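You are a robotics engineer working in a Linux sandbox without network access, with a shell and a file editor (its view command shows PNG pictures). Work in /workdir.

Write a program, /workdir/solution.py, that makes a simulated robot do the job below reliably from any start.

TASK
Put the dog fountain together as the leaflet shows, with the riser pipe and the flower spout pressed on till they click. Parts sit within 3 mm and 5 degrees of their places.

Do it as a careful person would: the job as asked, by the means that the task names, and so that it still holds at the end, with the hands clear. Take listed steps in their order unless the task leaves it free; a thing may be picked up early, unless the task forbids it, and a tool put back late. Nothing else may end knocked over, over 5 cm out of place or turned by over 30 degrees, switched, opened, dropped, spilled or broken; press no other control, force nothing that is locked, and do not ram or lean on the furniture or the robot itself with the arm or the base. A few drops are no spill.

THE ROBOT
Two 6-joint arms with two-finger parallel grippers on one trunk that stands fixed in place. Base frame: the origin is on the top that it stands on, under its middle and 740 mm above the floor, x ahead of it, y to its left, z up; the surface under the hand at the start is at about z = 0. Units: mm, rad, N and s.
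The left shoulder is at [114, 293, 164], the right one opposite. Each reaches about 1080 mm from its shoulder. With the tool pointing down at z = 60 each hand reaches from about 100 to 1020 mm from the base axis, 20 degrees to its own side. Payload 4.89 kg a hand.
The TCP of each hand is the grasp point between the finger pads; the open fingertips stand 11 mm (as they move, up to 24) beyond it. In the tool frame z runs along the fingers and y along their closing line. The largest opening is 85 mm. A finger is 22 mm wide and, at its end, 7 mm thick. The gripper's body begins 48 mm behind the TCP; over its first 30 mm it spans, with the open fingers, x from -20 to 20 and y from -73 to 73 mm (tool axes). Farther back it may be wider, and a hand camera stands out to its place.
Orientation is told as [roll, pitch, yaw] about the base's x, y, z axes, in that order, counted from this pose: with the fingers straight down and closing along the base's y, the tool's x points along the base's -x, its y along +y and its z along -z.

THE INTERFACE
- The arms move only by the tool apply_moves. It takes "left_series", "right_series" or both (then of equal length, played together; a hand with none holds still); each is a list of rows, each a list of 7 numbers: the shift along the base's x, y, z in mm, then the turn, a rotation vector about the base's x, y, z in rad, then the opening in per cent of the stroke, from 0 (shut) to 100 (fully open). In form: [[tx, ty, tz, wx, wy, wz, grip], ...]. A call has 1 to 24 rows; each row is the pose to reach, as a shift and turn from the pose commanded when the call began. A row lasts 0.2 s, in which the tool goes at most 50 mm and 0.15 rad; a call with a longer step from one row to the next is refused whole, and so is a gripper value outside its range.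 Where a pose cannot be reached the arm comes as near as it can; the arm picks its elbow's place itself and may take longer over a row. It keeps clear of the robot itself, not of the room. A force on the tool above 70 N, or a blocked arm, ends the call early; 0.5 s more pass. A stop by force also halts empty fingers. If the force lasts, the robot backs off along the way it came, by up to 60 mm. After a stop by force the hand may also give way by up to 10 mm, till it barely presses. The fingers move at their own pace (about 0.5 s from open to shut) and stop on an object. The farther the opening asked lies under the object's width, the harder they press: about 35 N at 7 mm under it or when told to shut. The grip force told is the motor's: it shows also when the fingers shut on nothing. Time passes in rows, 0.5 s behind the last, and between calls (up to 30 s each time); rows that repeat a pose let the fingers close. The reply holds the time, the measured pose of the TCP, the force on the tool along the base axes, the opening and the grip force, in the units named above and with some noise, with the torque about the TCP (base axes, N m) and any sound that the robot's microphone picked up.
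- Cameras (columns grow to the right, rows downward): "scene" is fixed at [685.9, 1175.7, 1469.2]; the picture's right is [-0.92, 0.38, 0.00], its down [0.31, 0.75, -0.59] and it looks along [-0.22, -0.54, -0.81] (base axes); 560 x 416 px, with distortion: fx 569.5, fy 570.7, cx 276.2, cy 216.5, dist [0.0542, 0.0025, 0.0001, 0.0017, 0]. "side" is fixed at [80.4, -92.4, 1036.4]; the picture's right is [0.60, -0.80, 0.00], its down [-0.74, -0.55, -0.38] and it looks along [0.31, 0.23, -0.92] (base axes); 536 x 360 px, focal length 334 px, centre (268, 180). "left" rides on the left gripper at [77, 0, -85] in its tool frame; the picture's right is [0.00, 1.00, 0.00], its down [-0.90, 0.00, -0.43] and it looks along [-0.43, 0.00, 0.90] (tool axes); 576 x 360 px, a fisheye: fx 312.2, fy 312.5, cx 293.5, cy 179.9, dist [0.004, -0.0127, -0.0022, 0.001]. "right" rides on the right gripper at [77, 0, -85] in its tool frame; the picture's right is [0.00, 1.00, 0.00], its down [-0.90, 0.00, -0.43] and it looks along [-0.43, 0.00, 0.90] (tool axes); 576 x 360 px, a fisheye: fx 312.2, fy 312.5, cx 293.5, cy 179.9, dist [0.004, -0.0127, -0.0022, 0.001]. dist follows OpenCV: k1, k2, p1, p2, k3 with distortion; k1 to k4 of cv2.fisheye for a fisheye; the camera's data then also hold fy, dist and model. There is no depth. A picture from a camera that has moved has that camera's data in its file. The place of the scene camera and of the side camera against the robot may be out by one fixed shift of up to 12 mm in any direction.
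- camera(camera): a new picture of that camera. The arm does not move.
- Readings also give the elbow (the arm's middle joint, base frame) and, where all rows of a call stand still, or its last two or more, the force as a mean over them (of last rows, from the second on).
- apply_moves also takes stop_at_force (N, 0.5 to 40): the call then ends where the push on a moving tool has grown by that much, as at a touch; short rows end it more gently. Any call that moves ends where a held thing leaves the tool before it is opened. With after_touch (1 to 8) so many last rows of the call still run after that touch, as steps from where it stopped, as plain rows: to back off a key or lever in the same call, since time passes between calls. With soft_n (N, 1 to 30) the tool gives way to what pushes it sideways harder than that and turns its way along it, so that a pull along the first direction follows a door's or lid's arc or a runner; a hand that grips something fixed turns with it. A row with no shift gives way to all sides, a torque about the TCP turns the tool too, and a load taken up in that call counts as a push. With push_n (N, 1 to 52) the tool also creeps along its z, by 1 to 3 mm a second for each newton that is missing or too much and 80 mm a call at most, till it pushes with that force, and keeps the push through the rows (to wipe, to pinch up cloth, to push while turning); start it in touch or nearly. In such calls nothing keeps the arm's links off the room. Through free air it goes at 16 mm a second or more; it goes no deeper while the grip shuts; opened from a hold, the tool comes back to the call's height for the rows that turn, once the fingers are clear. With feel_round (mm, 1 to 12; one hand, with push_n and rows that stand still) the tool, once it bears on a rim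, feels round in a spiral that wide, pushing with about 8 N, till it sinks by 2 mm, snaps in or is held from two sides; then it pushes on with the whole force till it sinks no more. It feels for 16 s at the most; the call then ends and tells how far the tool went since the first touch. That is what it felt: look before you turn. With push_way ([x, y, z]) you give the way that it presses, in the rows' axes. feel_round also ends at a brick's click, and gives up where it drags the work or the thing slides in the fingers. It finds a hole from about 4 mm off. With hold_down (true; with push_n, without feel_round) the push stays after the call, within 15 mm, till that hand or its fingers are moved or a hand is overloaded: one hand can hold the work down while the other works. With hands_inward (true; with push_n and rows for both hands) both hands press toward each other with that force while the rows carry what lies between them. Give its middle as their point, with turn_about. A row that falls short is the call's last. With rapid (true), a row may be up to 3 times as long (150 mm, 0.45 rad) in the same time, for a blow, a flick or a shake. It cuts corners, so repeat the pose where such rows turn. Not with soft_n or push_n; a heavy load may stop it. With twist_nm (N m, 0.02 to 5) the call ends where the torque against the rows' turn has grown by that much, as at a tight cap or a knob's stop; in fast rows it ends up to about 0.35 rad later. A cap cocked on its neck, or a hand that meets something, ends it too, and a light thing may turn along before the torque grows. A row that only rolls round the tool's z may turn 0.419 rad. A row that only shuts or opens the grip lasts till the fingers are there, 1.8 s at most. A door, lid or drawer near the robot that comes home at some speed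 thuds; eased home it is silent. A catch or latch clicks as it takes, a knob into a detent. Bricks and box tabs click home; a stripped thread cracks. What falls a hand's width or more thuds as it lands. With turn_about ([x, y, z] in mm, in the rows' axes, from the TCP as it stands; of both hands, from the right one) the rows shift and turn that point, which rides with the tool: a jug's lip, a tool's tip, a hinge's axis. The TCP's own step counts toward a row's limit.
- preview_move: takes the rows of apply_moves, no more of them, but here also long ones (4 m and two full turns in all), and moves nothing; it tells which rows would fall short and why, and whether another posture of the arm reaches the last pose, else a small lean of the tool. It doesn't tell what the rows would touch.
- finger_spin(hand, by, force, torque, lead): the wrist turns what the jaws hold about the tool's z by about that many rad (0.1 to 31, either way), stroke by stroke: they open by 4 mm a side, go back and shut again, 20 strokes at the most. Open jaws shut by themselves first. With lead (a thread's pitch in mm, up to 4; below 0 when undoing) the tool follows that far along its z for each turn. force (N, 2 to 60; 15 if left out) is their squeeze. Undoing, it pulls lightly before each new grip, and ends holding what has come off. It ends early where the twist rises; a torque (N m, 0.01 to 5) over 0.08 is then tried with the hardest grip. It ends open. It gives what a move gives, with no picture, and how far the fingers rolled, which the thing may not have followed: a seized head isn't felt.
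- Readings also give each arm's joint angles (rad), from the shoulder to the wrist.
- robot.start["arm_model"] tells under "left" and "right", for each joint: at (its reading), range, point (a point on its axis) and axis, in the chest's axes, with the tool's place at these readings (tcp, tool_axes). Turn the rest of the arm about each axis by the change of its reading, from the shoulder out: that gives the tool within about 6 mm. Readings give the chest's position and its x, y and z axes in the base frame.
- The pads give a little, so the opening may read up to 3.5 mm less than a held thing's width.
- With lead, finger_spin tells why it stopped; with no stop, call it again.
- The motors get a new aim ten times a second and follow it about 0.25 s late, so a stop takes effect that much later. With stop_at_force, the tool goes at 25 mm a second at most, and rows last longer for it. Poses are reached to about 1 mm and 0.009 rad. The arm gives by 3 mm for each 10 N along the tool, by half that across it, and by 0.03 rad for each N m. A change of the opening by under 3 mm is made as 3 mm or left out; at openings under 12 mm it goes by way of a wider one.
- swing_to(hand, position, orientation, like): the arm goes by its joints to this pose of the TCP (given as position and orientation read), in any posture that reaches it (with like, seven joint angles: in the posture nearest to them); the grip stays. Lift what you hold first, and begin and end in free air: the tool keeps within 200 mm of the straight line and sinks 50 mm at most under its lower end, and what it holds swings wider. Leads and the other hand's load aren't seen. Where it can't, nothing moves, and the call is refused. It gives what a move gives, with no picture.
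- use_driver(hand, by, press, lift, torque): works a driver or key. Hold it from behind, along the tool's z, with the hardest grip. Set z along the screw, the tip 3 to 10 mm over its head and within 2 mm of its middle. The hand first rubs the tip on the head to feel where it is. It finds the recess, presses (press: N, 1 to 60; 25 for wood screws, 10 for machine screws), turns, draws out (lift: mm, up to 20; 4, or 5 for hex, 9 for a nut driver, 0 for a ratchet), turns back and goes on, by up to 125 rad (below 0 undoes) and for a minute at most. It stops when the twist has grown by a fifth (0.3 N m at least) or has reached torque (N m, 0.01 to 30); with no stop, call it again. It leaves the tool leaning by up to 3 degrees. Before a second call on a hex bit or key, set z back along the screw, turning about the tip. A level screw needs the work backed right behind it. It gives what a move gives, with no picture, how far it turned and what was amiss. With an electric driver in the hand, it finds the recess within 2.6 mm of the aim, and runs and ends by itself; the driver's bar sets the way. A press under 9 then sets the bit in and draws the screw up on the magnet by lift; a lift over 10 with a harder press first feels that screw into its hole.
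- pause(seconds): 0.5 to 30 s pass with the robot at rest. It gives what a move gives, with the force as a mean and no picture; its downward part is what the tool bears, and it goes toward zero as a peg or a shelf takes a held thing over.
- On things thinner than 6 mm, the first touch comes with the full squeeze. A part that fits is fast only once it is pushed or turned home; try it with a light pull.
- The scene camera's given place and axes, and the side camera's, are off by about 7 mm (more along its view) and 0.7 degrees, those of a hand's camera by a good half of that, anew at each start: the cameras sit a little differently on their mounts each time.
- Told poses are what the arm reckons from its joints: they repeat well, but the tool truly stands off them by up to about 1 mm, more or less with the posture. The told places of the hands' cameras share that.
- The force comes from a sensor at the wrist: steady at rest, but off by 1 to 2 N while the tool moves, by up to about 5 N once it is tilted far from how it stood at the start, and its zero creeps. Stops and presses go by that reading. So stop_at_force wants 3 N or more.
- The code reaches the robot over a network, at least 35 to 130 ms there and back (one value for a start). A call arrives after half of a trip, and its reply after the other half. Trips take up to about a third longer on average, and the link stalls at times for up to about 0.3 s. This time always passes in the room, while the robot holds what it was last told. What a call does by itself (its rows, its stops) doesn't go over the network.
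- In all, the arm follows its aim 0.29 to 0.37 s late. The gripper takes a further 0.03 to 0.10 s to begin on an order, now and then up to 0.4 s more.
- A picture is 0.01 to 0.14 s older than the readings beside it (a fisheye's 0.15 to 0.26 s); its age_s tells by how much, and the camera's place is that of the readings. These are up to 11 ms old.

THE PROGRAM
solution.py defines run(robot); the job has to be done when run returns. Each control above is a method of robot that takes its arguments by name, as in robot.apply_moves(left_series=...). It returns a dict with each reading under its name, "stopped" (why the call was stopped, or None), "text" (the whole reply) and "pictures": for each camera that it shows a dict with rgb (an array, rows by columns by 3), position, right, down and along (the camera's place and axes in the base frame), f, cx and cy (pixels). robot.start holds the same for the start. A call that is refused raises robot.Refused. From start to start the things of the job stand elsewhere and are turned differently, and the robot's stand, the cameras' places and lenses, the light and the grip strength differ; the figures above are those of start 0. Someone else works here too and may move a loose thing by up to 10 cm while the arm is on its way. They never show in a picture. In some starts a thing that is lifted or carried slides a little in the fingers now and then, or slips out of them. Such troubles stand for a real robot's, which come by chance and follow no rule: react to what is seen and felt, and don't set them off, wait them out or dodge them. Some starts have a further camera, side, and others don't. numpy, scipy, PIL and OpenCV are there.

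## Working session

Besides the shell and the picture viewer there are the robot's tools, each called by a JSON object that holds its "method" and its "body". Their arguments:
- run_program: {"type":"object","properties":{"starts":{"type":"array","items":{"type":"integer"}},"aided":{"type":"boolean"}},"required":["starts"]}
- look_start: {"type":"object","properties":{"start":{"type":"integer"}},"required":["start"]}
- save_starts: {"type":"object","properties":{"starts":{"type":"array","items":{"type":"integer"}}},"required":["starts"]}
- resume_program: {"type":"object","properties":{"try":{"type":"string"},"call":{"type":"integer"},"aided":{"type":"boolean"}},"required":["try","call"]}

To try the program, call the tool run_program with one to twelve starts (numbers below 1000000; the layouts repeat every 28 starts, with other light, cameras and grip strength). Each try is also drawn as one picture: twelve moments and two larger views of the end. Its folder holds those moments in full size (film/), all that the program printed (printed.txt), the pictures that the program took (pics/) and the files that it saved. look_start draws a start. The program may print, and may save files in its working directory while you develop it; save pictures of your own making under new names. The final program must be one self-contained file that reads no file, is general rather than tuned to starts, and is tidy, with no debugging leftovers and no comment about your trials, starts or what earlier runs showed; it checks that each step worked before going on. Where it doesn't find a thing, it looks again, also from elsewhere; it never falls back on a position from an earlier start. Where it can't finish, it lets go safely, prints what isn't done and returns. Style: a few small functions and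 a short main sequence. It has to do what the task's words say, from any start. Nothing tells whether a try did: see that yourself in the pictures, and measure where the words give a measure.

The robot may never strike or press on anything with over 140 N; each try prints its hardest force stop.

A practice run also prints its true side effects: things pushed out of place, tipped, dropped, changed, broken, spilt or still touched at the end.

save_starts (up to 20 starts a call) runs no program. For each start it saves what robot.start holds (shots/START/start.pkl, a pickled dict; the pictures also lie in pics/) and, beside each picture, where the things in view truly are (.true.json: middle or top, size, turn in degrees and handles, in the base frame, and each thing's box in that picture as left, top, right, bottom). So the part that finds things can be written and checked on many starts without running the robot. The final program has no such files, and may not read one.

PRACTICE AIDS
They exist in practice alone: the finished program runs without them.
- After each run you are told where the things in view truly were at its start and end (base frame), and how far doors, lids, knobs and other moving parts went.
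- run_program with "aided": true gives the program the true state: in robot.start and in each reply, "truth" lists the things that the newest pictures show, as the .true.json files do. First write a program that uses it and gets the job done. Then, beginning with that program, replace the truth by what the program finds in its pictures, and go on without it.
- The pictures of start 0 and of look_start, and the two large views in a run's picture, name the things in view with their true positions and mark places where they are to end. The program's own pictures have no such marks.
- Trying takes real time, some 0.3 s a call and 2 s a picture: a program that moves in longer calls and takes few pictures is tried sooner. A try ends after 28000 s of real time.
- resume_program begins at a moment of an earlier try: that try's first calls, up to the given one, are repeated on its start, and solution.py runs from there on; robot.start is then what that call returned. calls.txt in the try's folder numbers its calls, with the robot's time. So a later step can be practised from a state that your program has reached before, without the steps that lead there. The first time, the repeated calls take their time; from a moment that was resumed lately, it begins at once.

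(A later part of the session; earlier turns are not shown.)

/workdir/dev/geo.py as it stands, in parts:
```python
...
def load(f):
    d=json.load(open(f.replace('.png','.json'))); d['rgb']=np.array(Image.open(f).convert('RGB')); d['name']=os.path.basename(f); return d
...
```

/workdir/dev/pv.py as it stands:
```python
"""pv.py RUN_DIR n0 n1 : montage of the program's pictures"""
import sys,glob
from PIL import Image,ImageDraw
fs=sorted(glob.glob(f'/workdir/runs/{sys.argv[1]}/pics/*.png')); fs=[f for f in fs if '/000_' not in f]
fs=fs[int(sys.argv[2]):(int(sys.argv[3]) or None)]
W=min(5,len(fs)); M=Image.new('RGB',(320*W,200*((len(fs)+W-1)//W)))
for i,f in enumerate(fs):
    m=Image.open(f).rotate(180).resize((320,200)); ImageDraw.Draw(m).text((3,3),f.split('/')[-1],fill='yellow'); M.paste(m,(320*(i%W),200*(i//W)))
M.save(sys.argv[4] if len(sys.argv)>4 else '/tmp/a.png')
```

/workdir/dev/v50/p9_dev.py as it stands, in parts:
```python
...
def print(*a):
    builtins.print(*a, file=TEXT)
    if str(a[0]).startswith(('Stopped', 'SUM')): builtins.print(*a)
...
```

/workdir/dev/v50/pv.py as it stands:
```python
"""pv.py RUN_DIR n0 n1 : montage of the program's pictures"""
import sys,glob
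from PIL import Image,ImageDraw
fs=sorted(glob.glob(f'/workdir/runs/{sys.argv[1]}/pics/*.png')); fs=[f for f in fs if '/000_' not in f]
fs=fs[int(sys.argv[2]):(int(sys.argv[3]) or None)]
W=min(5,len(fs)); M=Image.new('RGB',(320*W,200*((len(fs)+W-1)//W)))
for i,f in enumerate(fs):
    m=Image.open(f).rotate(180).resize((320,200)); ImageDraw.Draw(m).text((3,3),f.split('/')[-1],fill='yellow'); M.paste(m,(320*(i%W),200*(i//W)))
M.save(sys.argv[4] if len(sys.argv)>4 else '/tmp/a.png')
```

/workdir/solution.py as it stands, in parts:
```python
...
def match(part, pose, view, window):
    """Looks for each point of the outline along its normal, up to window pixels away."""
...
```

{"method": "run_program", "body": {"starts": [1049,1050,1051,1052,1053,1054,1055,1056,1057,1058,1059,1060]}}

```text
start 1049: the program ran to its end; ended at 370 s after 228 calls; force stops 0; side effects: none; picture: runs/056_start1049/film.png
truly, at the start (base frame, mm): fountain basin middle [268.0, 141.0, 39.0], turned -90.0 degrees; cordless pump middle [195.0, 553.0, 21.0], turned -108.0 degrees; foam sleeve middle [407.0, 537.0, 11.0], turned -89.0 degrees; filter plate middle [281.0, 372.0, 11.0], turned -87.0 degrees; carbon filter middle [466.0, 226.0, 9.0], turned -10.0 degrees; carbon filter middle [472.0, 45.0, 9.0], turned 5.0 degrees; drinking dish middle [297.0, -87.0, 11.0], turned -96.0 degrees; riser pipe middle [278.0, -239.0, 33.0], turned 167.0 degrees; flower spout middle [374.0, -276.0, 17.0], turned 163.0 degrees; leaflet middle [648.0, 245.0, 133.0], turned -93.0 degrees
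truly, at the end (base frame, mm): fountain basin middle [268.0, 141.0, 39.0], turned -90.0 degrees; cordless pump middle [269.0, 141.0, 30.0], turned 168.0 degrees; foam sleeve middle [268.0, 141.0, 26.0], turned -89.0 degrees; filter plate middle [269.0, 141.0, 56.0], turned -89.0 degrees; carbon filter middle [268.0, 193.0, 57.0], turned -89.0 degrees; carbon filter middle [270.0, 89.0, 57.0], turned 91.0 degrees; drinking dish middle [269.0, 141.0, 81.0], turned -68.0 degrees; riser pipe middle [269.0, 141.0, 72.0], turned -173.0 degrees; flower spout middle [269.0, 141.0, 112.0], turned -149.0 degrees; clay flowerpot middle [675.0, -410.0, 44.0], turned -180.0 degrees; leaflet middle [648.0, 245.0, 133.0], turned -93.0 degrees

start 1050: the program ran to its end; ended at 367 s after 230 calls; force stops 0; side effects: none; picture: runs/056_start1050/film.png
truly, at the start (base frame, mm): fountain basin middle [300.0, 136.0, 39.0], turned -86.0 degrees; cordless pump middle [243.0, 568.0, 21.0], turned -93.0 degrees; foam sleeve middle [376.0, 573.0, 11.0], turned -91.0 degrees; filter plate middle [270.0, 374.0, 11.0], turned -71.0 degrees; carbon filter middle [443.0, 196.0, 9.0], turned -4.0 degrees; carbon filter middle [471.0, -25.0, 9.0], turned -11.0 degrees; drinking dish middle [295.0, -85.0, 11.0], turned -90.0 degrees; riser pipe middle [332.0, -248.0, 33.0], turned 161.0 degrees; flower spout middle [468.0, -199.0, 17.0], turned -169.0 degrees; leaflet middle [617.0, 270.0, 133.0], turned -93.0 degrees; clay flowerpot middle [665.0, 730.0, 44.0], turned 180.0 degrees; clay flowerpot middle [675.0, -410.0, 44.0], turned 180.0 degrees
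truly, at the end (base frame, mm): fountain basin middle [300.0, 136.0, 39.0], turned -86.0 degrees; cordless pump middle [301.0, 136.0, 30.0], turned -159.0 degrees; foam sleeve middle [301.0, 136.0, 26.0], turned -94.0 degrees; filter plate middle [301.0, 136.0, 56.0], turned -86.0 degrees; carbon filter middle [298.0, 188.0, 57.0], turned -86.0 degrees; carbon filter middle [305.0, 84.0, 57.0], turned 94.0 degrees; drinking dish middle [301.0, 136.0, 81.0], turned -61.0 degrees; riser pipe middle [301.0, 136.0, 72.0], turned -172.0 degrees; flower spout middle [301.0, 136.0, 112.0], turned -146.0 degrees; leaflet middle [617.0, 270.0, 133.0], turned -93.0 degrees; clay flowerpot middle [675.0, -410.0, 44.0], turned 180.0 degrees

start 1051: the program ran to its end; ended at 381 s after 231 calls; force stops 0; side effects: none; picture: runs/056_start1051/film.png
truly, at the start (base frame, mm): fountain basin middle [232.0, 143.0, 39.0], turned -85.0 degrees; cordless pump middle [229.0, 575.0, 21.0], turned -68.0 degrees; foam sleeve middle [327.0, 538.0, 11.0], turned -97.0 degrees; filter plate middle [259.0, 372.0, 11.0], turned -84.0 degrees; carbon filter middle [414.0, 271.0, 9.0], turned 17.0 degrees; carbon filter middle [401.0, 125.0, 9.0], turned -18.0 degrees; drinking dish middle [227.0, -95.0, 11.0], turned -87.0 degrees; riser pipe middle [179.0, -232.0, 33.0], turned 177.0 degrees; flower spout middle [382.0, -191.0, 17.0], turned 167.0 degrees; leaflet middle [610.0, 95.0, 133.0], turned -89.0 degrees; clay flowerpot middle [615.0, 730.0, 44.0], turned 180.0 degrees
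truly, at the end (base frame, mm): fountain basin middle [232.0, 143.0, 39.0], turned -85.0 degrees; cordless pump middle [232.0, 143.0, 30.0], turned -121.0 degrees; foam sleeve middle [232.0, 143.0, 26.0], turned -105.0 degrees; filter plate middle [231.0, 144.0, 56.0], turned -84.0 degrees; carbon filter middle [226.0, 195.0, 57.0], turned -83.0 degrees; carbon filter middle [238.0, 91.0, 57.0], turned 97.0 degrees; drinking dish middle [232.0, 143.0, 81.0], turned -58.0 degrees; riser pipe middle [232.0, 143.0, 72.0], turned 154.0 degrees; flower spout middle [232.0, 143.0, 112.0], turned -144.0 degrees; clay flowerpot middle [625.0, -410.0, 44.0], turned 180.0 degrees

start 1052: the program ran to its end; ended at 358 s after 229 calls; force stops 0; side effects: none; picture: runs/056_start1052/film.png
truly, at the start (base frame, mm): fountain basin middle [300.0, 137.0, 39.0], turned -89.0 degrees; cordless pump middle [194.0, 578.0, 21.0], turned -123.0 degrees; foam sleeve middle [469.0, 428.0, 11.0], turned -97.0 degrees; filter plate middle [295.0, 378.0, 11.0], turned -78.0 degrees; carbon filter middle [463.0, 292.0, 9.0], turned 3.0 degrees; carbon filter middle [476.0, 85.0, 9.0], turned 22.0 degrees; drinking dish middle [252.0, -88.0, 11.0], turned -93.0 degrees; riser pipe middle [319.0, -272.0, 33.0], turned -148.0 degrees; flower spout middle [422.0, -260.0, 17.0], turned -178.0 degrees; clay flowerpot middle [665.0, 730.0, 44.0], turned 180.0 degrees; leaflet middle [639.0, 213.0, 133.0], turned -84.0 degrees; clay flowerpot middle [675.0, -410.0, 44.0], turned 180.0 degrees
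truly, at the end (base frame, mm): fountain basin middle [300.0, 137.0, 39.0], turned -89.0 degrees; cordless pump middle [300.0, 137.0, 30.0], turned -180.0 degrees; foam sleeve middle [300.0, 136.0, 26.0], turned -104.0 degrees; filter plate middle [301.0, 136.0, 56.0], turned -88.0 degrees; carbon filter middle [299.0, 188.0, 57.0], turned -88.0 degrees; carbon filter middle [303.0, 83.0, 57.0], turned 92.0 degrees; drinking dish middle [301.0, 136.0, 81.0], turned -70.0 degrees; riser pipe middle [300.0, 137.0, 72.0], turned -138.0 degrees; flower spout middle [300.0, 137.0, 112.0], turned -149.0 degrees; clay flowerpot middle [675.0, -410.0, 44.0], turned 180.0 degrees; leaflet middle [639.0, 213.0, 133.0], turned -84.0 degrees

start 1053: the program ran to its end; ended at 408 s after 258 calls; force stops 0; side effects: none; picture: runs/056_start1053/film.png
truly, at the start (base frame, mm): fountain basin middle [297.0, 136.0, 39.0], turned -94.0 degrees; cordless pump middle [138.0, 548.0, 21.0], turned -56.0 degrees; foam sleeve middle [468.0, 552.0, 11.0], turned -55.0 degrees; filter plate middle [255.0, 374.0, 11.0], turned -76.0 degrees; carbon filter middle [426.0, 339.0, 9.0], turned -14.0 degrees; carbon filter middle [450.0, 72.0, 9.0], turned 6.0 degrees; drinking dish middle [296.0, -95.0, 11.0], turned -93.0 degrees; riser pipe middle [152.0, -213.0, 33.0], turned 163.0 degrees; flower spout middle [357.0, -250.0, 17.0], turned -152.0 degrees; leaflet middle [622.0, 249.0, 133.0], turned -80.0 degrees
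truly, at the end (base frame, mm): fountain basin middle [297.0, 136.0, 39.0], turned -94.0 degrees; cordless pump middle [297.0, 136.0, 30.0], turned -134.0 degrees; foam sleeve middle [297.0, 136.0, 26.0], turned -56.0 degrees; filter plate middle [297.0, 136.0, 56.0], turned -94.0 degrees; carbon filter middle [294.0, 84.0, 57.0], turned 87.0 degrees; carbon filter middle [300.0, 188.0, 57.0], turned -93.0 degrees; drinking dish middle [296.0, 135.0, 81.0], turned -64.0 degrees; riser pipe middle [297.0, 136.0, 72.0], turned 147.0 degrees; flower spout middle [297.0, 136.0, 112.0], turned -154.0 degrees; leaflet middle [622.0, 249.0, 133.0], turned -80.0 degrees; clay flowerpot middle [675.0, -410.0, 44.0], turned 180.0 degrees

start 1054: the program ran to its end; ended at 377 s after 228 calls; force stops 0; side effects: none; picture: runs/056_start1054/film.png
truly, at the start (base frame, mm): fountain basin middle [257.0, 132.0, 39.0], turned -89.0 degrees; cordless pump middle [186.0, 559.0, 21.0], turned -75.0 degrees; foam sleeve middle [455.0, 527.0, 11.0], turned -119.0 degrees; filter plate middle [291.0, 372.0, 11.0], turned -78.0 degrees; carbon filter middle [422.0, 206.0, 9.0], turned -36.0 degrees; carbon filter middle [369.0, -44.0, 9.0], turned -3.0 degrees; drinking dish middle [205.0, -93.0, 11.0], turned -96.0 degrees; riser pipe middle [134.0, -233.0, 33.0], turned 179.0 degrees; flower spout middle [316.0, -281.0, 17.0], turned -175.0 degrees; leaflet middle [639.0, 39.0, 133.0], turned -98.0 degrees; clay flowerpot middle [665.0, 730.0, 44.0], turned 180.0 degrees; clay flowerpot middle [675.0, -410.0, 44.0], turned 180.0 degrees
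truly, at the end (base frame, mm): fountain basin middle [257.0, 132.0, 39.0], turned -89.0 degrees; cordless pump middle [256.0, 132.0, 30.0], turned -150.0 degrees; foam sleeve middle [256.0, 133.0, 26.0], turned -119.0 degrees; filter plate middle [257.0, 133.0, 56.0], turned -89.0 degrees; carbon filter middle [258.0, 81.0, 57.0], turned 91.0 degrees; carbon filter middle [256.0, 185.0, 57.0], turned -89.0 degrees; drinking dish middle [257.0, 133.0, 81.0], turned -68.0 degrees; riser pipe middle [256.0, 132.0, 72.0], turned 139.0 degrees; flower spout middle [256.0, 132.0, 112.0], turned -149.0 degrees; clay flowerpot middle [675.0, -410.0, 44.0], turned 180.0 degrees

start 1055: the program ran to its end; ended at 420 s after 248 calls; force stops 0; side effects: none; picture: runs/056_start1055/film.png
truly, at the start (base frame, mm): fountain basin middle [294.0, 145.0, 39.0], turned -88.0 degrees; cordless pump middle [201.0, 570.0, 21.0], turned -77.0 degrees; foam sleeve middle [298.0, 584.0, 11.0], turned -72.0 degrees; filter plate middle [288.0, 381.0, 11.0], turned -83.0 degrees; carbon filter middle [448.0, 274.0, 9.0], turned 3.0 degrees; carbon filter middle [460.0, 26.0, 9.0], turned 31.0 degrees; drinking dish middle [282.0, -79.0, 11.0], turned -91.0 degrees; riser pipe middle [188.0, -219.0, 33.0], turned 155.0 degrees; flower spout middle [331.0, -286.0, 17.0], turned -147.0 degrees; leaflet middle [631.0, 234.0, 133.0], turned -94.0 degrees; clay flowerpot middle [675.0, -410.0, 44.0], turned 180.0 degrees
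truly, at the end (base frame, mm): fountain basin middle [195.0, 154.0, 39.0], turned -85.0 degrees; cordless pump middle [195.0, 155.0, 30.0], turned -143.0 degrees; foam sleeve middle [195.0, 154.0, 26.0], turned -83.0 degrees; filter plate middle [195.0, 154.0, 56.0], turned -85.0 degrees; carbon filter middle [191.0, 205.0, 57.0], turned -84.0 degrees; carbon filter middle [200.0, 102.0, 57.0], turned 96.0 degrees; drinking dish middle [195.0, 155.0, 81.0], turned -70.0 degrees; riser pipe middle [195.0, 155.0, 72.0], turned 146.0 degrees; flower spout middle [195.0, 155.0, 112.0], turned -85.0 degrees; leaflet middle [631.0, 234.0, 133.0], turned -94.0 degrees; clay flowerpot middle [675.0, -410.0, 44.0], turned 180.0 degrees

start 1056: the program ran to its end; ended at 394 s after 253 calls; force stops 0; side effects: none; picture: runs/056_start1056/film.png
truly, at the start (base frame, mm): fountain basin middle [296.0, 102.0, 39.0], turned -89.0 degrees; cordless pump middle [277.0, 527.0, 21.0], turned -106.0 degrees; foam sleeve middle [467.0, 491.0, 11.0], turned -86.0 degrees; filter plate middle [261.0, 347.0, 11.0], turned -89.0 degrees; carbon filter middle [405.0, 263.0, 9.0], turned 5.0 degrees; carbon filter middle [457.0, 45.0, 9.0], turned 40.0 degrees; drinking dish middle [210.0, -130.0, 11.0], turned -79.0 degrees; riser pipe middle [159.0, -294.0, 33.0], turned 159.0 degrees; flower spout middle [480.0, -218.0, 17.0], turned 144.0 degrees; leaflet middle [630.0, 91.0, 133.0], turned -89.0 degrees; clay flowerpot middle [665.0, 680.0, 44.0], turned 180.0 degrees
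truly, at the end (base frame, mm): fountain basin middle [235.0, 139.0, 39.0], turned -88.0 degrees; cordless pump middle [235.0, 139.0, 30.0], turned -163.0 degrees; foam sleeve middle [235.0, 139.0, 26.0], turned -75.0 degrees; filter plate middle [235.0, 139.0, 56.0], turned -87.0 degrees; carbon filter middle [233.0, 191.0, 57.0], turned -87.0 degrees; carbon filter middle [238.0, 87.0, 57.0], turned 93.0 degrees; drinking dish middle [235.0, 139.0, 81.0], turned -50.0 degrees; riser pipe middle [235.0, 139.0, 72.0], turned 141.0 degrees; flower spout middle [235.0, 139.0, 112.0], turned 153.0 degrees; clay flowerpot middle [675.0, -460.0, 44.0], turned 180.0 degrees

start 1057: the program ran to its end; ended at 409 s after 244 calls; force stops 0; side effects: none; picture: runs/056_start1057/film.png
truly, at the start (base frame, mm): fountain basin middle [279.0, 138.0, 39.0], turned -88.0 degrees; cordless pump middle [264.0, 584.0, 21.0], turned -75.0 degrees; foam sleeve middle [427.0, 502.0, 11.0], turned -89.0 degrees; filter plate middle [273.0, 387.0, 11.0], turned -83.0 degrees; carbon filter middle [436.0, 291.0, 9.0], turned 29.0 degrees; carbon filter middle [433.0, 154.0, 9.0], turned 2.0 degrees; drinking dish middle [298.0, -90.0, 11.0], turned -92.0 degrees; riser pipe middle [353.0, -244.0, 33.0], turned -151.0 degrees; flower spout middle [456.0, -202.0, 17.0], turned 150.0 degrees; leaflet middle [627.0, 280.0, 133.0], turned -77.0 degrees; clay flowerpot middle [675.0, -410.0, 44.0], turned 180.0 degrees
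truly, at the end (base frame, mm): fountain basin middle [279.0, 138.0, 39.0], turned -88.0 degrees; foam sleeve middle [279.0, 137.0, 26.0], turned -92.0 degrees; filter plate middle [280.0, 137.0, 56.0], turned -87.0 degrees; carbon filter middle [282.0, 85.0, 57.0], turned 93.0 degrees; carbon filter middle [277.0, 189.0, 57.0], turned -87.0 degrees; drinking dish middle [279.0, 138.0, 81.0], turned -64.0 degrees; riser pipe middle [280.0, 138.0, 72.0], turned -131.0 degrees; flower spout middle [280.0, 138.0, 112.0], turned -148.0 degrees; leaflet middle [627.0, 280.0, 133.0], turned -77.0 degrees; clay flowerpot middle [675.0, -410.0, 44.0], turned 180.0 degrees

start 1058: the program ran to its end; ended at 403 s after 240 calls; force stops 0; side effects: none; picture: runs/056_start1058/film.png
truly, at the start (base frame, mm): fountain basin middle [248.0, 140.0, 39.0], turned -98.0 degrees; cordless pump middle [282.0, 563.0, 21.0], turned -82.0 degrees; foam sleeve middle [483.0, 491.0, 11.0], turned -121.0 degrees; filter plate middle [295.0, 385.0, 11.0], turned -70.0 degrees; carbon filter middle [506.0, 154.0, 9.0], turned 35.0 degrees; carbon filter middle [469.0, 51.0, 9.0], turned 20.0 degrees; drinking dish middle [287.0, -91.0, 11.0], turned -93.0 degrees; riser pipe middle [286.0, -248.0, 33.0], turned 142.0 degrees; flower spout middle [431.0, -271.0, 17.0], turned 148.0 degrees; leaflet middle [662.0, 236.0, 133.0], turned -90.0 degrees; clay flowerpot middle [665.0, 730.0, 44.0], turned 180.0 degrees
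truly, at the end (base frame, mm): fountain basin middle [322.0, 114.0, 39.0], turned -100.0 degrees; foam sleeve middle [322.0, 114.0, 26.0], turned -126.0 degrees; filter plate middle [322.0, 115.0, 56.0], turned -99.0 degrees; carbon filter middle [314.0, 64.0, 57.0], turned 81.0 degrees; carbon filter middle [331.0, 167.0, 57.0], turned -99.0 degrees; drinking dish middle [322.0, 115.0, 81.0], turned -65.0 degrees; riser pipe middle [322.0, 114.0, 72.0], turned 172.0 degrees; flower spout middle [322.0, 114.0, 112.0], turned 140.0 degrees; clay flowerpot middle [675.0, -410.0, 44.0], turned 180.0 degrees; leaflet middle [662.0, 236.0, 133.0], turned -90.0 degrees

start 1059: the program ran to its end; ended at 386 s after 222 calls; force stops 0; side effects: none; picture: runs/056_start1059/film.png
truly, at the start (base frame, mm): fountain basin middle [247.0, 144.0, 39.0], turned -98.0 degrees; cordless pump middle [238.0, 548.0, 21.0], turned -108.0 degrees; foam sleeve middle [335.0, 544.0, 11.0], turned -84.0 degrees; filter plate middle [288.0, 384.0, 11.0], turned -73.0 degrees; carbon filter middle [443.0, 241.0, 9.0], turned 9.0 degrees; carbon filter middle [440.0, -42.0, 9.0], turned -28.0 degrees; drinking dish middle [247.0, -90.0, 11.0], turned -89.0 degrees; riser pipe middle [304.0, -259.0, 33.0], turned 178.0 degrees; flower spout middle [426.0, -273.0, 17.0], turned 179.0 degrees; leaflet middle [595.0, 267.0, 133.0], turned -90.0 degrees; clay flowerpot middle [665.0, 730.0, 44.0], turned 180.0 degrees
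truly, at the end (base frame, mm): fountain basin middle [247.0, 144.0, 39.0], turned -98.0 degrees; cordless pump middle [248.0, 144.0, 30.0], turned -153.0 degrees; foam sleeve middle [247.0, 144.0, 26.0], turned -75.0 degrees; filter plate middle [248.0, 144.0, 56.0], turned -98.0 degrees; carbon filter middle [241.0, 92.0, 57.0], turned 82.0 degrees; carbon filter middle [255.0, 195.0, 57.0], turned -97.0 degrees; drinking dish middle [248.0, 144.0, 81.0], turned -61.0 degrees; riser pipe middle [248.0, 144.0, 72.0], turned -153.0 degrees; flower spout middle [248.0, 144.0, 112.0], turned -158.0 degrees; leaflet middle [595.0, 267.0, 133.0], turned -90.0 degrees; clay flowerpot middle [675.0, -410.0, 44.0], turned 180.0 degrees

start 1060: the program ran to its end; ended at 511 s after 291 calls; force stops 0; side effects: none; picture: runs/056_start1060/film.png
truly, at the start (base frame, mm): fountain basin middle [252.0, 91.0, 39.0], turned -89.0 degrees; cordless pump middle [249.0, 535.0, 21.0], turned -105.0 degrees; foam sleeve middle [473.0, 418.0, 11.0], turned -121.0 degrees; filter plate middle [294.0, 335.0, 11.0], turned -95.0 degrees; carbon filter middle [432.0, 102.0, 9.0], turned 4.0 degrees; carbon filter middle [390.0, -119.0, 9.0], turned 26.0 degrees; drinking dish middle [190.0, -137.0, 11.0], turned -95.0 degrees; riser pipe middle [155.0, -301.0, 33.0], turned 166.0 degrees; flower spout middle [459.0, -289.0, 17.0], turned 179.0 degrees; clay flowerpot middle [675.0, -460.0, 44.0], turned 180.0 degrees; leaflet middle [637.0, 39.0, 133.0], turned -99.0 degrees; clay flowerpot middle [665.0, 680.0, 44.0], turned 180.0 degrees
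truly, at the end (base frame, mm): fountain basin middle [252.0, 91.0, 39.0], turned -89.0 degrees; foam sleeve middle [253.0, 91.0, 26.0], turned -119.0 degrees; filter plate middle [253.0, 91.0, 56.0], turned -89.0 degrees; carbon filter middle [254.0, 39.0, 57.0], turned 91.0 degrees; carbon filter middle [252.0, 143.0, 57.0], turned -89.0 degrees; drinking dish middle [253.0, 91.0, 81.0], turned -66.0 degrees; riser pipe middle [253.0, 91.0, 72.0], turned 143.0 degrees; flower spout middle [253.0, 91.0, 112.0], turned 31.0 degrees; clay flowerpot middle [675.0, -460.0, 44.0], turned 180.0 degrees
```

```bash
cd /workdir/runs; for d in 056_*; do echo $d calls $(wc -l < $d/calls.txt) pics $(ls $d/pics/*.png | wc -l) printed: $(cat $d/printed.txt | head -3); done; cd ../dev; python pv.py 056_start1060 -30 0 /tmp/a.png; python - <<'E'
from PIL import Image
m=Image.open('/tmp/a.png'); m.resize((m.width*3//4,m.height*3//4)).save('/tmp/a.png')
E
```

```text
056_start1049 calls 228 pics 70 printed:
056_start1050 calls 230 pics 70 printed:
056_start1051 calls 231 pics 69 printed:
056_start1052 calls 229 pics 71 printed:
056_start1053 calls 258 pics 76 printed:
056_start1054 calls 228 pics 69 printed:
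056_start1055 calls 248 pics 78 printed:
056_start1056 calls 253 pics 78 printed:
056_start1057 calls 244 pics 74 printed:
056_start1058 calls 240 pics 79 printed:
056_start1059 calls 222 pics 69 printed:
056_start1060 calls 291 pics 85 printed:
```

View /tmp/a.png

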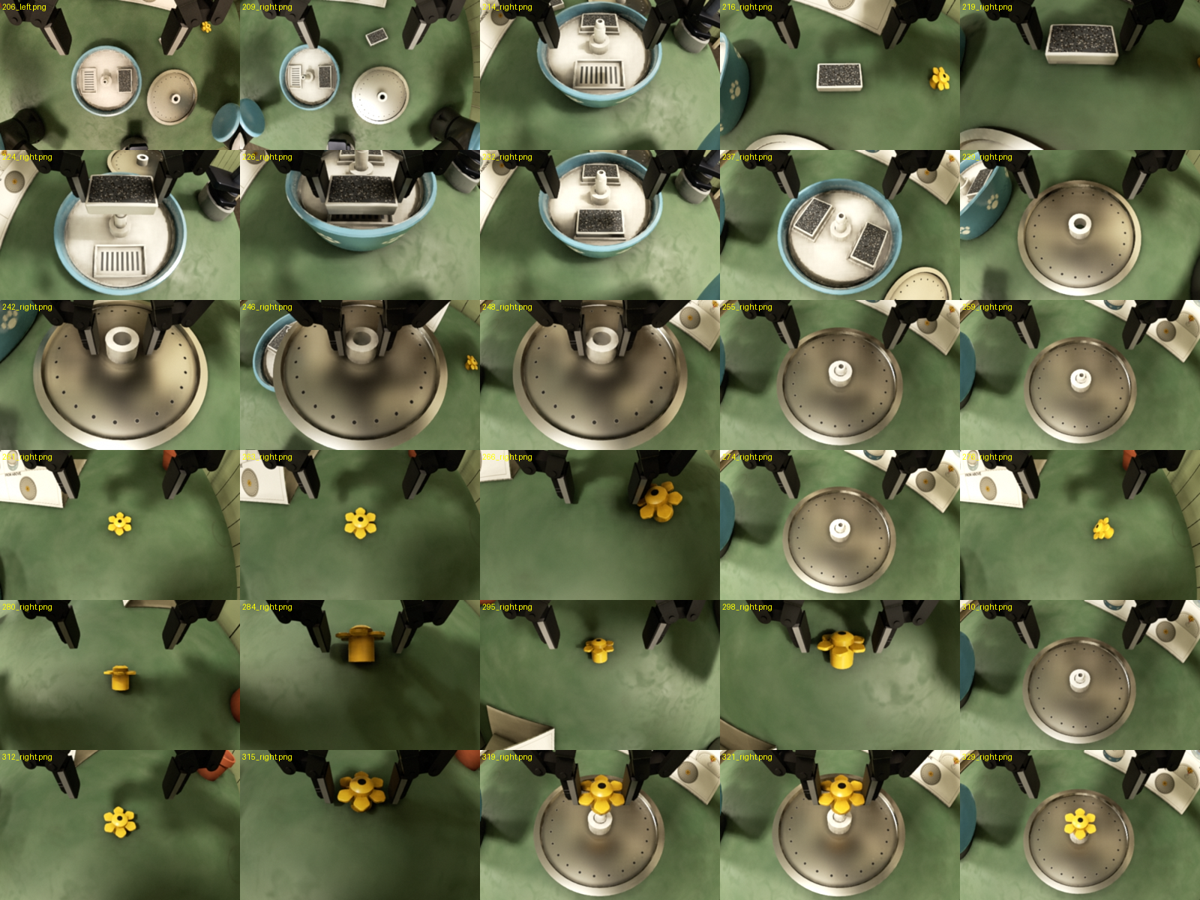

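{"method": "run_program", "body": {"starts": [1061,1062,1063,1064,1065,1066,1067,1068,1069,1070,1071,1072]}}

```text
start 1061: the program ran to its end; ended at 366 s after 226 calls; force stops 0; side effects: none; picture: runs/057_start1061/film.png
truly, at the start (base frame, mm): fountain basin middle [253.0, 150.0, 39.0], turned -92.0 degrees; cordless pump middle [279.0, 534.0, 21.0], turned -88.0 degrees; foam sleeve middle [477.0, 508.0, 11.0], turned -61.0 degrees; filter plate middle [272.0, 377.0, 11.0], turned -78.0 degrees; carbon filter middle [435.0, 181.0, 9.0], turned -36.0 degrees; carbon filter middle [433.0, 5.0, 9.0], turned -19.0 degrees; drinking dish middle [246.0, -81.0, 11.0], turned -97.0 degrees; riser pipe middle [217.0, -225.0, 33.0], turned -149.0 degrees; flower spout middle [411.0, -259.0, 17.0], turned 161.0 degrees; leaflet middle [614.0, 93.0, 133.0], turned -85.0 degrees; clay flowerpot middle [675.0, -410.0, 44.0], turned 180.0 degrees; clay flowerpot middle [665.0, 730.0, 44.0], turned 180.0 degrees
truly, at the end (base frame, mm): fountain basin middle [253.0, 150.0, 39.0], turned -92.0 degrees; cordless pump middle [254.0, 150.0, 30.0], turned -156.0 degrees; foam sleeve middle [254.0, 150.0, 26.0], turned -59.0 degrees; filter plate middle [254.0, 150.0, 56.0], turned -92.0 degrees; carbon filter middle [252.0, 97.0, 57.0], turned 88.0 degrees; carbon filter middle [256.0, 201.0, 57.0], turned -92.0 degrees; drinking dish middle [254.0, 150.0, 81.0], turned -69.0 degrees; riser pipe middle [254.0, 150.0, 72.0], turned -173.0 degrees; flower spout middle [254.0, 150.0, 112.0], turned -151.0 degrees; clay flowerpot middle [675.0, -410.0, 44.0], turned 180.0 degrees

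start 1062: the program ran to its end; ended at 383 s after 239 calls; force stops 0; side effects: none; picture: runs/057_start1062/film.png
truly, at the start (base frame, mm): fountain basin middle [262.0, 95.0, 39.0], turned -93.0 degrees; cordless pump middle [245.0, 504.0, 21.0], turned -84.0 degrees; foam sleeve middle [404.0, 516.0, 11.0], turned -95.0 degrees; filter plate middle [260.0, 339.0, 11.0], turned -77.0 degrees; carbon filter middle [410.0, 277.0, 9.0], turned -12.0 degrees; carbon filter middle [431.0, -76.0, 9.0], turned 13.0 degrees; drinking dish middle [286.0, -128.0, 11.0], turned -88.0 degrees; riser pipe middle [151.0, -293.0, 33.0], turned -149.0 degrees; flower spout middle [487.0, -191.0, 17.0], turned 145.0 degrees; leaflet middle [597.0, 203.0, 133.0], turned -87.0 degrees
truly, at the end (base frame, mm): fountain basin middle [262.0, 95.0, 39.0], turned -93.0 degrees; cordless pump middle [262.0, 96.0, 30.0], turned -134.0 degrees; foam sleeve middle [262.0, 95.0, 26.0], turned -99.0 degrees; filter plate middle [262.0, 96.0, 56.0], turned -94.0 degrees; carbon filter middle [259.0, 44.0, 57.0], turned 87.0 degrees; carbon filter middle [265.0, 148.0, 57.0], turned -94.0 degrees; drinking dish middle [262.0, 96.0, 81.0], turned -60.0 degrees; riser pipe middle [262.0, 96.0, 72.0], turned -173.0 degrees; flower spout middle [262.0, 96.0, 112.0], turned 147.0 degrees; clay flowerpot middle [675.0, -460.0, 44.0], turned 180.0 degrees; leaflet middle [597.0, 203.0, 133.0], turned -87.0 degrees

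start 1063: the program ran to its end; ended at 429 s after 254 calls; force stops 0; side effects: none; picture: runs/057_start1063/film.png
truly, at the start (base frame, mm): fountain basin middle [260.0, 134.0, 39.0], turned -95.0 degrees; cordless pump middle [281.0, 570.0, 21.0], turned -74.0 degrees; foam sleeve middle [426.0, 525.0, 11.0], turned -98.0 degrees; filter plate middle [264.0, 391.0, 11.0], turned -78.0 degrees; carbon filter middle [423.0, 216.0, 9.0], turned -19.0 degrees; carbon filter middle [438.0, 77.0, 9.0], turned -4.0 degrees; drinking dish middle [299.0, -92.0, 11.0], turned -87.0 degrees; riser pipe middle [346.0, -233.0, 33.0], turned -163.0 degrees; flower spout middle [461.0, -246.0, 17.0], turned -172.0 degrees; leaflet middle [623.0, 222.0, 133.0], turned -103.0 degrees; clay flowerpot middle [675.0, -410.0, 44.0], turned 180.0 degrees
truly, at the end (base frame, mm): fountain basin middle [260.0, 134.0, 39.0], turned -95.0 degrees; cordless pump middle [260.0, 135.0, 30.0], turned -144.0 degrees; foam sleeve middle [261.0, 135.0, 26.0], turned -105.0 degrees; filter plate middle [261.0, 135.0, 56.0], turned -94.0 degrees; carbon filter middle [257.0, 83.0, 57.0], turned 85.0 degrees; carbon filter middle [264.0, 187.0, 57.0], turned -95.0 degrees; drinking dish middle [260.0, 135.0, 81.0], turned -56.0 degrees; riser pipe middle [260.0, 135.0, 72.0], turned -133.0 degrees; flower spout middle [260.0, 135.0, 112.0], turned -154.0 degrees; clay flowerpot middle [675.0, -410.0, 44.0], turned 180.0 degrees; leaflet middle [623.0, 222.0, 133.0], turned -103.0 degrees

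start 1064: the program ran to its end; ended at 390 s after 223 calls; force stops 0; side effects: none; picture: runs/057_start1064/film.png
truly, at the start (base frame, mm): fountain basin middle [298.0, 142.0, 39.0], turned -91.0 degrees; cordless pump middle [284.0, 578.0, 21.0], turned -66.0 degrees; foam sleeve middle [403.0, 575.0, 11.0], turned -102.0 degrees; filter plate middle [295.0, 385.0, 11.0], turned -70.0 degrees; carbon filter middle [481.0, 182.0, 9.0], turned 8.0 degrees; carbon filter middle [452.0, -31.0, 9.0], turned 23.0 degrees; drinking dish middle [298.0, -91.0, 11.0], turned -90.0 degrees; riser pipe middle [375.0, -235.0, 33.0], turned 145.0 degrees; flower spout middle [477.0, -250.0, 17.0], turned -145.0 degrees; leaflet middle [639.0, 125.0, 133.0], turned -93.0 degrees
truly, at the end (base frame, mm): fountain basin middle [298.0, 142.0, 39.0], turned -91.0 degrees; cordless pump middle [298.0, 142.0, 30.0], turned -100.0 degrees; foam sleeve middle [298.0, 143.0, 26.0], turned -109.0 degrees; filter plate middle [298.0, 142.0, 56.0], turned -90.0 degrees; carbon filter middle [297.0, 90.0, 57.0], turned 90.0 degrees; carbon filter middle [298.0, 194.0, 57.0], turned -90.0 degrees; drinking dish middle [298.0, 143.0, 81.0], turned -61.0 degrees; riser pipe middle [298.0, 142.0, 72.0], turned 178.0 degrees; flower spout middle [298.0, 142.0, 112.0], turned -90.0 degrees; clay flowerpot middle [675.0, -410.0, 44.0], turned 180.0 degrees

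start 1065: the program ran to its end; ended at 402 s after 250 calls; force stops 0; side effects: none; picture: runs/057_start1065/film.png
truly, at the start (base frame, mm): fountain basin middle [254.0, 143.0, 39.0], turned -99.0 degrees; cordless pump middle [267.0, 536.0, 21.0], turned -119.0 degrees; foam sleeve middle [427.0, 553.0, 11.0], turned -55.0 degrees; filter plate middle [274.0, 384.0, 11.0], turned -78.0 degrees; carbon filter middle [452.0, 315.0, 9.0], turned -1.0 degrees; carbon filter middle [430.0, -42.0, 9.0], turned -14.0 degrees; drinking dish middle [266.0, -98.0, 11.0], turned -90.0 degrees; riser pipe middle [327.0, -280.0, 33.0], turned 151.0 degrees; flower spout middle [399.0, -278.0, 17.0], turned 152.0 degrees; leaflet middle [626.0, 215.0, 133.0], turned -95.0 degrees
truly, at the end (base frame, mm): fountain basin middle [254.0, 143.0, 39.0], turned -99.0 degrees; cordless pump middle [254.0, 143.0, 30.0], turned -171.0 degrees; foam sleeve middle [254.0, 143.0, 26.0], turned -45.0 degrees; filter plate middle [254.0, 143.0, 56.0], turned -97.0 degrees; carbon filter middle [247.0, 91.0, 57.0], turned 82.0 degrees; carbon filter middle [261.0, 194.0, 57.0], turned -97.0 degrees; drinking dish middle [255.0, 143.0, 81.0], turned -61.0 degrees; riser pipe middle [254.0, 143.0, 72.0], turned -177.0 degrees; flower spout middle [254.0, 143.0, 112.0], turned -158.0 degrees; clay flowerpot middle [675.0, -410.0, 44.0], turned 180.0 degrees; leaflet middle [626.0, 215.0, 133.0], turned -95.0 degrees

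start 1066: the program ran to its end; ended at 372 s after 232 calls; force stops 0; side effects: none; picture: runs/057_start1066/film.png
truly, at the start (base frame, mm): fountain basin middle [276.0, 143.0, 39.0], turned -84.0 degrees; cordless pump middle [195.0, 557.0, 21.0], turned -75.0 degrees; foam sleeve middle [442.0, 517.0, 11.0], turned -78.0 degrees; filter plate middle [273.0, 382.0, 11.0], turned -94.0 degrees; carbon filter middle [449.0, 258.0, 9.0], turned -7.0 degrees; carbon filter middle [491.0, 148.0, 9.0], turned 2.0 degrees; drinking dish middle [259.0, -87.0, 11.0], turned -86.0 degrees; riser pipe middle [236.0, -270.0, 33.0], turned -147.0 degrees; flower spout middle [443.0, -220.0, 17.0], turned 161.0 degrees; leaflet middle [639.0, 145.0, 133.0], turned -89.0 degrees; clay flowerpot middle [665.0, 730.0, 44.0], turned 180.0 degrees
truly, at the end (base frame, mm): fountain basin middle [276.0, 143.0, 39.0], turned -84.0 degrees; cordless pump middle [276.0, 143.0, 30.0], turned -145.0 degrees; foam sleeve middle [276.0, 142.0, 26.0], turned -77.0 degrees; filter plate middle [276.0, 143.0, 56.0], turned -84.0 degrees; carbon filter middle [270.0, 195.0, 57.0], turned -85.0 degrees; carbon filter middle [281.0, 91.0, 57.0], turned 96.0 degrees; drinking dish middle [276.0, 142.0, 81.0], turned -58.0 degrees; riser pipe middle [276.0, 143.0, 72.0], turned -152.0 degrees; flower spout middle [276.0, 143.0, 112.0], turned -144.0 degrees; clay flowerpot middle [675.0, -410.0, 44.0], turned 180.0 degrees

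start 1067: the program ran to its end; ended at 389 s after 245 calls; force stops 0; side effects: none; picture: runs/057_start1067/film.png
truly, at the start (base frame, mm): fountain basin middle [254.0, 129.0, 39.0], turned -89.0 degrees; cordless pump middle [228.0, 553.0, 21.0], turned -86.0 degrees; foam sleeve middle [450.0, 507.0, 11.0], turned -83.0 degrees; filter plate middle [269.0, 386.0, 11.0], turned -74.0 degrees; carbon filter middle [432.0, 278.0, 9.0], turned -4.0 degrees; carbon filter middle [413.0, 86.0, 9.0], turned -21.0 degrees; drinking dish middle [274.0, -94.0, 11.0], turned -95.0 degrees; riser pipe middle [207.0, -247.0, 33.0], turned 146.0 degrees; flower spout middle [384.0, -262.0, 17.0], turned 178.0 degrees; leaflet middle [628.0, 244.0, 133.0], turned -99.0 degrees; clay flowerpot middle [665.0, 730.0, 44.0], turned 180.0 degrees
truly, at the end (base frame, mm): fountain basin middle [254.0, 129.0, 39.0], turned -89.0 degrees; cordless pump middle [254.0, 128.0, 30.0], turned -155.0 degrees; foam sleeve middle [254.0, 128.0, 26.0], turned -75.0 degrees; filter plate middle [255.0, 129.0, 56.0], turned -89.0 degrees; carbon filter middle [256.0, 76.0, 57.0], turned 91.0 degrees; carbon filter middle [255.0, 181.0, 57.0], turned -89.0 degrees; drinking dish middle [255.0, 128.0, 81.0], turned -66.0 degrees; riser pipe middle [254.0, 128.0, 72.0], turned 123.0 degrees; flower spout middle [254.0, 128.0, 112.0], turned -149.0 degrees; leaflet middle [628.0, 244.0, 133.0], turned -99.0 degrees; clay flowerpot middle [675.0, -410.0, 44.0], turned 180.0 degrees

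start 1068: the program ran to its end; ended at 378 s after 229 calls; force stops 0; side effects: none; picture: runs/057_start1068/film.png
truly, at the start (base frame, mm): fountain basin middle [284.0, 143.0, 39.0], turned -95.0 degrees; cordless pump middle [154.0, 560.0, 21.0], turned -112.0 degrees; foam sleeve middle [362.0, 561.0, 11.0], turned -80.0 degrees; filter plate middle [295.0, 385.0, 11.0], turned -70.0 degrees; carbon filter middle [452.0, 325.0, 9.0], turned 10.0 degrees; carbon filter middle [446.0, 83.0, 9.0], turned -18.0 degrees; drinking dish middle [273.0, -92.0, 11.0], turned -89.0 degrees; riser pipe middle [275.0, -251.0, 33.0], turned 149.0 degrees; flower spout middle [440.0, -269.0, 17.0], turned -169.0 degrees; leaflet middle [618.0, 110.0, 133.0], turned -83.0 degrees; clay flowerpot middle [665.0, 730.0, 44.0], turned 180.0 degrees
truly, at the end (base frame, mm): fountain basin middle [284.0, 143.0, 39.0], turned -95.0 degrees; foam sleeve middle [284.0, 142.0, 26.0], turned -75.0 degrees; filter plate middle [285.0, 142.0, 56.0], turned -95.0 degrees; carbon filter middle [290.0, 194.0, 57.0], turned -94.0 degrees; carbon filter middle [281.0, 89.0, 57.0], turned 85.0 degrees; drinking dish middle [285.0, 142.0, 81.0], turned -60.0 degrees; riser pipe middle [285.0, 142.0, 72.0], turned 143.0 degrees; flower spout middle [285.0, 142.0, 112.0], turned -154.0 degrees; clay flowerpot middle [675.0, -410.0, 44.0], turned 180.0 degrees

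start 1069: the program ran to its end; ended at 405 s after 256 calls; force stops 0; side effects: none; picture: runs/057_start1069/film.png
truly, at the start (base frame, mm): fountain basin middle [296.0, 143.0, 39.0], turned -85.0 degrees; cordless pump middle [202.0, 559.0, 21.0], turned -81.0 degrees; foam sleeve middle [461.0, 447.0, 11.0], turned -106.0 degrees; filter plate middle [256.0, 380.0, 11.0], turned -70.0 degrees; carbon filter middle [431.0, 323.0, 9.0], turned -39.0 degrees; carbon filter middle [495.0, 24.0, 9.0], turned -6.0 degrees; drinking dish middle [288.0, -93.0, 11.0], turned -85.0 degrees; riser pipe middle [122.0, -110.0, 33.0], turned -169.0 degrees; flower spout middle [481.0, -240.0, 17.0], turned -172.0 degrees; leaflet middle [645.0, 131.0, 133.0], turned -87.0 degrees; clay flowerpot middle [665.0, 730.0, 44.0], turned 180.0 degrees; clay flowerpot middle [675.0, -410.0, 44.0], turned 180.0 degrees
truly, at the end (base frame, mm): fountain basin middle [296.0, 143.0, 39.0], turned -85.0 degrees; cordless pump middle [296.0, 143.0, 30.0], turned -145.0 degrees; foam sleeve middle [296.0, 143.0, 26.0], turned -104.0 degrees; filter plate middle [296.0, 143.0, 56.0], turned -84.0 degrees; carbon filter middle [302.0, 91.0, 57.0], turned 96.0 degrees; carbon filter middle [291.0, 195.0, 57.0], turned -84.0 degrees; drinking dish middle [296.0, 143.0, 81.0], turned -57.0 degrees; riser pipe middle [296.0, 143.0, 72.0], turned -138.0 degrees; flower spout middle [296.0, 143.0, 112.0], turned -145.0 degrees; clay flowerpot middle [675.0, -410.0, 44.0], turned 180.0 degrees

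start 1070: the program ran to its end; ended at 380 s after 235 calls; force stops 0; side effects: none; picture: runs/057_start1070/film.png
truly, at the start (base frame, mm): fountain basin middle [280.0, 143.0, 39.0], turned -88.0 degrees; cordless pump middle [184.0, 545.0, 21.0], turned -99.0 degrees; foam sleeve middle [341.0, 543.0, 11.0], turned -121.0 degrees; filter plate middle [276.0, 386.0, 11.0], turned -88.0 degrees; carbon filter middle [489.0, 165.0, 9.0], turned 2.0 degrees; carbon filter middle [454.0, -14.0, 9.0], turned -12.0 degrees; drinking dish middle [277.0, -86.0, 11.0], turned -84.0 degrees; riser pipe middle [172.0, -235.0, 33.0], turned -164.0 degrees; flower spout middle [321.0, -272.0, 17.0], turned -173.0 degrees; leaflet middle [646.0, 48.0, 133.0], turned -83.0 degrees
truly, at the end (base frame, mm): fountain basin middle [280.0, 143.0, 39.0], turned -88.0 degrees; cordless pump middle [280.0, 144.0, 30.0], turned 177.0 degrees; foam sleeve middle [280.0, 143.0, 26.0], turned -125.0 degrees; filter plate middle [280.0, 144.0, 56.0], turned -87.0 degrees; carbon filter middle [278.0, 195.0, 57.0], turned -87.0 degrees; carbon filter middle [283.0, 91.0, 57.0], turned 93.0 degrees; drinking dish middle [280.0, 143.0, 81.0], turned -55.0 degrees; riser pipe middle [280.0, 144.0, 72.0], turned 174.0 degrees; flower spout middle [280.0, 144.0, 112.0], turned -148.0 degrees; clay flowerpot middle [675.0, -410.0, 44.0], turned 180.0 degrees

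start 1071: the program ran to its end; ended at 415 s after 255 calls; force stops 0; side effects: none; picture: runs/057_start1071/film.png
truly, at the start (base frame, mm): fountain basin middle [259.0, 144.0, 39.0], turned -98.0 degrees; cordless pump middle [222.0, 579.0, 21.0], turned -91.0 degrees; foam sleeve middle [406.0, 571.0, 11.0], turned -77.0 degrees; filter plate middle [293.0, 379.0, 11.0], turned -76.0 degrees; carbon filter middle [454.0, 217.0, 9.0], turned 21.0 degrees; carbon filter middle [451.0, 85.0, 9.0], turned 5.0 degrees; drinking dish middle [274.0, -86.0, 11.0], turned -92.0 degrees; riser pipe middle [201.0, -220.0, 33.0], turned -171.0 degrees; flower spout middle [393.0, -243.0, 17.0], turned -142.0 degrees; leaflet middle [630.0, 179.0, 133.0], turned -86.0 degrees; clay flowerpot middle [665.0, 730.0, 44.0], turned 180.0 degrees; clay flowerpot middle [675.0, -410.0, 44.0], turned 180.0 degrees
truly, at the end (base frame, mm): fountain basin middle [259.0, 144.0, 39.0], turned -98.0 degrees; foam sleeve middle [258.0, 144.0, 26.0], turned -105.0 degrees; filter plate middle [258.0, 144.0, 56.0], turned -97.0 degrees; carbon filter middle [253.0, 92.0, 57.0], turned 83.0 degrees; carbon filter middle [264.0, 196.0, 57.0], turned -97.0 degrees; drinking dish middle [258.0, 144.0, 81.0], turned -64.0 degrees; riser pipe middle [258.0, 143.0, 72.0], turned -161.0 degrees; flower spout middle [258.0, 143.0, 112.0], turned -96.0 degrees; clay flowerpot middle [675.0, -410.0, 44.0], turned 180.0 degrees; leaflet middle [630.0, 179.0, 133.0], turned -86.0 degrees

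start 1072: the program ran to its end; ended at 419 s after 245 calls; force stops 0; side effects: none; picture: runs/057_start1072/film.png
truly, at the start (base frame, mm): fountain basin middle [293.0, 145.0, 39.0], turned -93.0 degrees; cordless pump middle [264.0, 547.0, 21.0], turned -99.0 degrees; foam sleeve middle [397.0, 546.0, 11.0], turned -99.0 degrees; filter plate middle [280.0, 384.0, 11.0], turned -70.0 degrees; carbon filter middle [471.0, 235.0, 9.0], turned 16.0 degrees; carbon filter middle [470.0, 4.0, 9.0], turned 28.0 degrees; drinking dish middle [306.0, -75.0, 11.0], turned -91.0 degrees; riser pipe middle [266.0, -208.0, 33.0], turned -174.0 degrees; flower spout middle [448.0, -254.0, 17.0], turned -162.0 degrees; leaflet middle [641.0, 67.0, 133.0], turned -93.0 degrees; clay flowerpot middle [665.0, 730.0, 44.0], turned -180.0 degrees
truly, at the end (base frame, mm): fountain basin middle [293.0, 145.0, 39.0], turned -93.0 degrees; cordless pump middle [293.0, 145.0, 30.0], turned -157.0 degrees; foam sleeve middle [292.0, 145.0, 26.0], turned -105.0 degrees; filter plate middle [293.0, 146.0, 56.0], turned -93.0 degrees; carbon filter middle [295.0, 197.0, 57.0], turned -92.0 degrees; carbon filter middle [291.0, 93.0, 57.0], turned 88.0 degrees; drinking dish middle [293.0, 145.0, 81.0], turned -62.0 degrees; riser pipe middle [293.0, 145.0, 72.0], turned -129.0 degrees; flower spout middle [293.0, 145.0, 112.0], turned -153.0 degrees; clay flowerpot middle [675.0, -410.0, 44.0], turned -180.0 degrees
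```

```bash
cd /workdir/runs; cat > /tmp/t7.py <<'E'
import glob,json,re,sys
import numpy as np
for d in sorted(sum([glob.glob(f'/workdir/runs/{r}_start*') for r in sys.argv[1:]],[])):
    s=''.join({'apply_moves':'M','camera':'C','preview_move':'P'}[l.split()[-1]] for l in open(d+'/calls.txt'))
    pics=[f for f in sorted(glob.glob(d+'/pics/*.json')) if '/000_' not in f]
    idx=[i for i,c in enumerate(s) if c=='C']; ev=[]
    for f,i in zip(pics,idx):
        m=re.match(r'C(M*)(.?)',s[i:]); n=len(m.group(1)); z=json.load(open(f))['position'][2]
        if m.group(2)=='P' and n>=3 or n>=8: ev.append(f"{f.split('/')[-1][:3]}:z{z:.0f},{n}M{m.group(2)}")
    print(d.split('/')[-1],len(pics),' '.join(ev),open(d+'/printed.txt').read()[:60])
E
python /tmp/t7.py 056 057; cd ../dev; cmp ../solution.py v56/solution.py && echo same
```

```text
056_start1049 66 091:z175,12MC 
056_start1050 66 088:z173,12MC 
056_start1051 65 089:z172,12MC 
056_start1052 67 093:z172,11MC 
056_start1053 72 085:z187,5MP 118:z173,12MC 
056_start1054 65 093:z172,12MC 
056_start1055 74 115:z172,12MC 
056_start1056 74 106:z176,12MC 
056_start1057 70 085:z174,12MC 241:z116,6MP 
056_start1058 75 103:z174,12MC 
056_start1059 65 090:z172,12MC 
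056_start1060 81 090:z173,12MC 266:z116,3MP 284:z112,9MC 298:z143,7MP 
057_start1061 65 090:z174,12MC 
057_start1062 66 091:z173,12MC 
057_start1063 72 085:z172,12MC 214:z186,5MP 235:z114,5MP 
057_start1064 67 085:z172,12MC 
057_start1065 70 052:z195,5MP 113:z172,12MC 
057_start1066 65 091:z173,12MC 
057_start1067 69 088:z172,12MC 223:z116,3MP 
057_start1068 65 094:z174,12MC 
057_start1069 73 086:z108,5MP 111:z172,12MC 
057_start1070 66 090:z174,12MC 
057_start1071 78 097:z108,3MP 124:z172,11MC 
057_start1072 72 088:z171,12MC 197:z108,3MP 
same
```

```bash
cd /workdir/runs; python - <<'E'
import glob
from PIL import Image,ImageDraw
rows=[('056_start1057',241),('057_start1063',235),('057_start1069',86),('056_start1053',85),('057_start1063',214),('057_start1065',52)]
w,h=224,140; M=Image.new('RGB',(w*5,h*len(rows)))
for r,(d,n) in enumerate(rows):
    fs=[f for f in sorted(glob.glob(d+'/pics/*.png')) if int(f.split('/')[-1][:3])>=n][:5]
    for i,f in enumerate(fs):
        m=Image.open(f).rotate(180).resize((w,h)); ImageDraw.Draw(m).text((3,3),d[-4:]+' '+f.split('/')[-1][:5],fill='yellow'); M.paste(m,(w*i,h*r))
M.save('/tmp/a.png')
m=Image.open('057_start1072/film.png'); print(m.size); m.thumbnail((1100,1100)); m.save('/tmp/b.png')
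E
```

```text
(1280, 1000)
```

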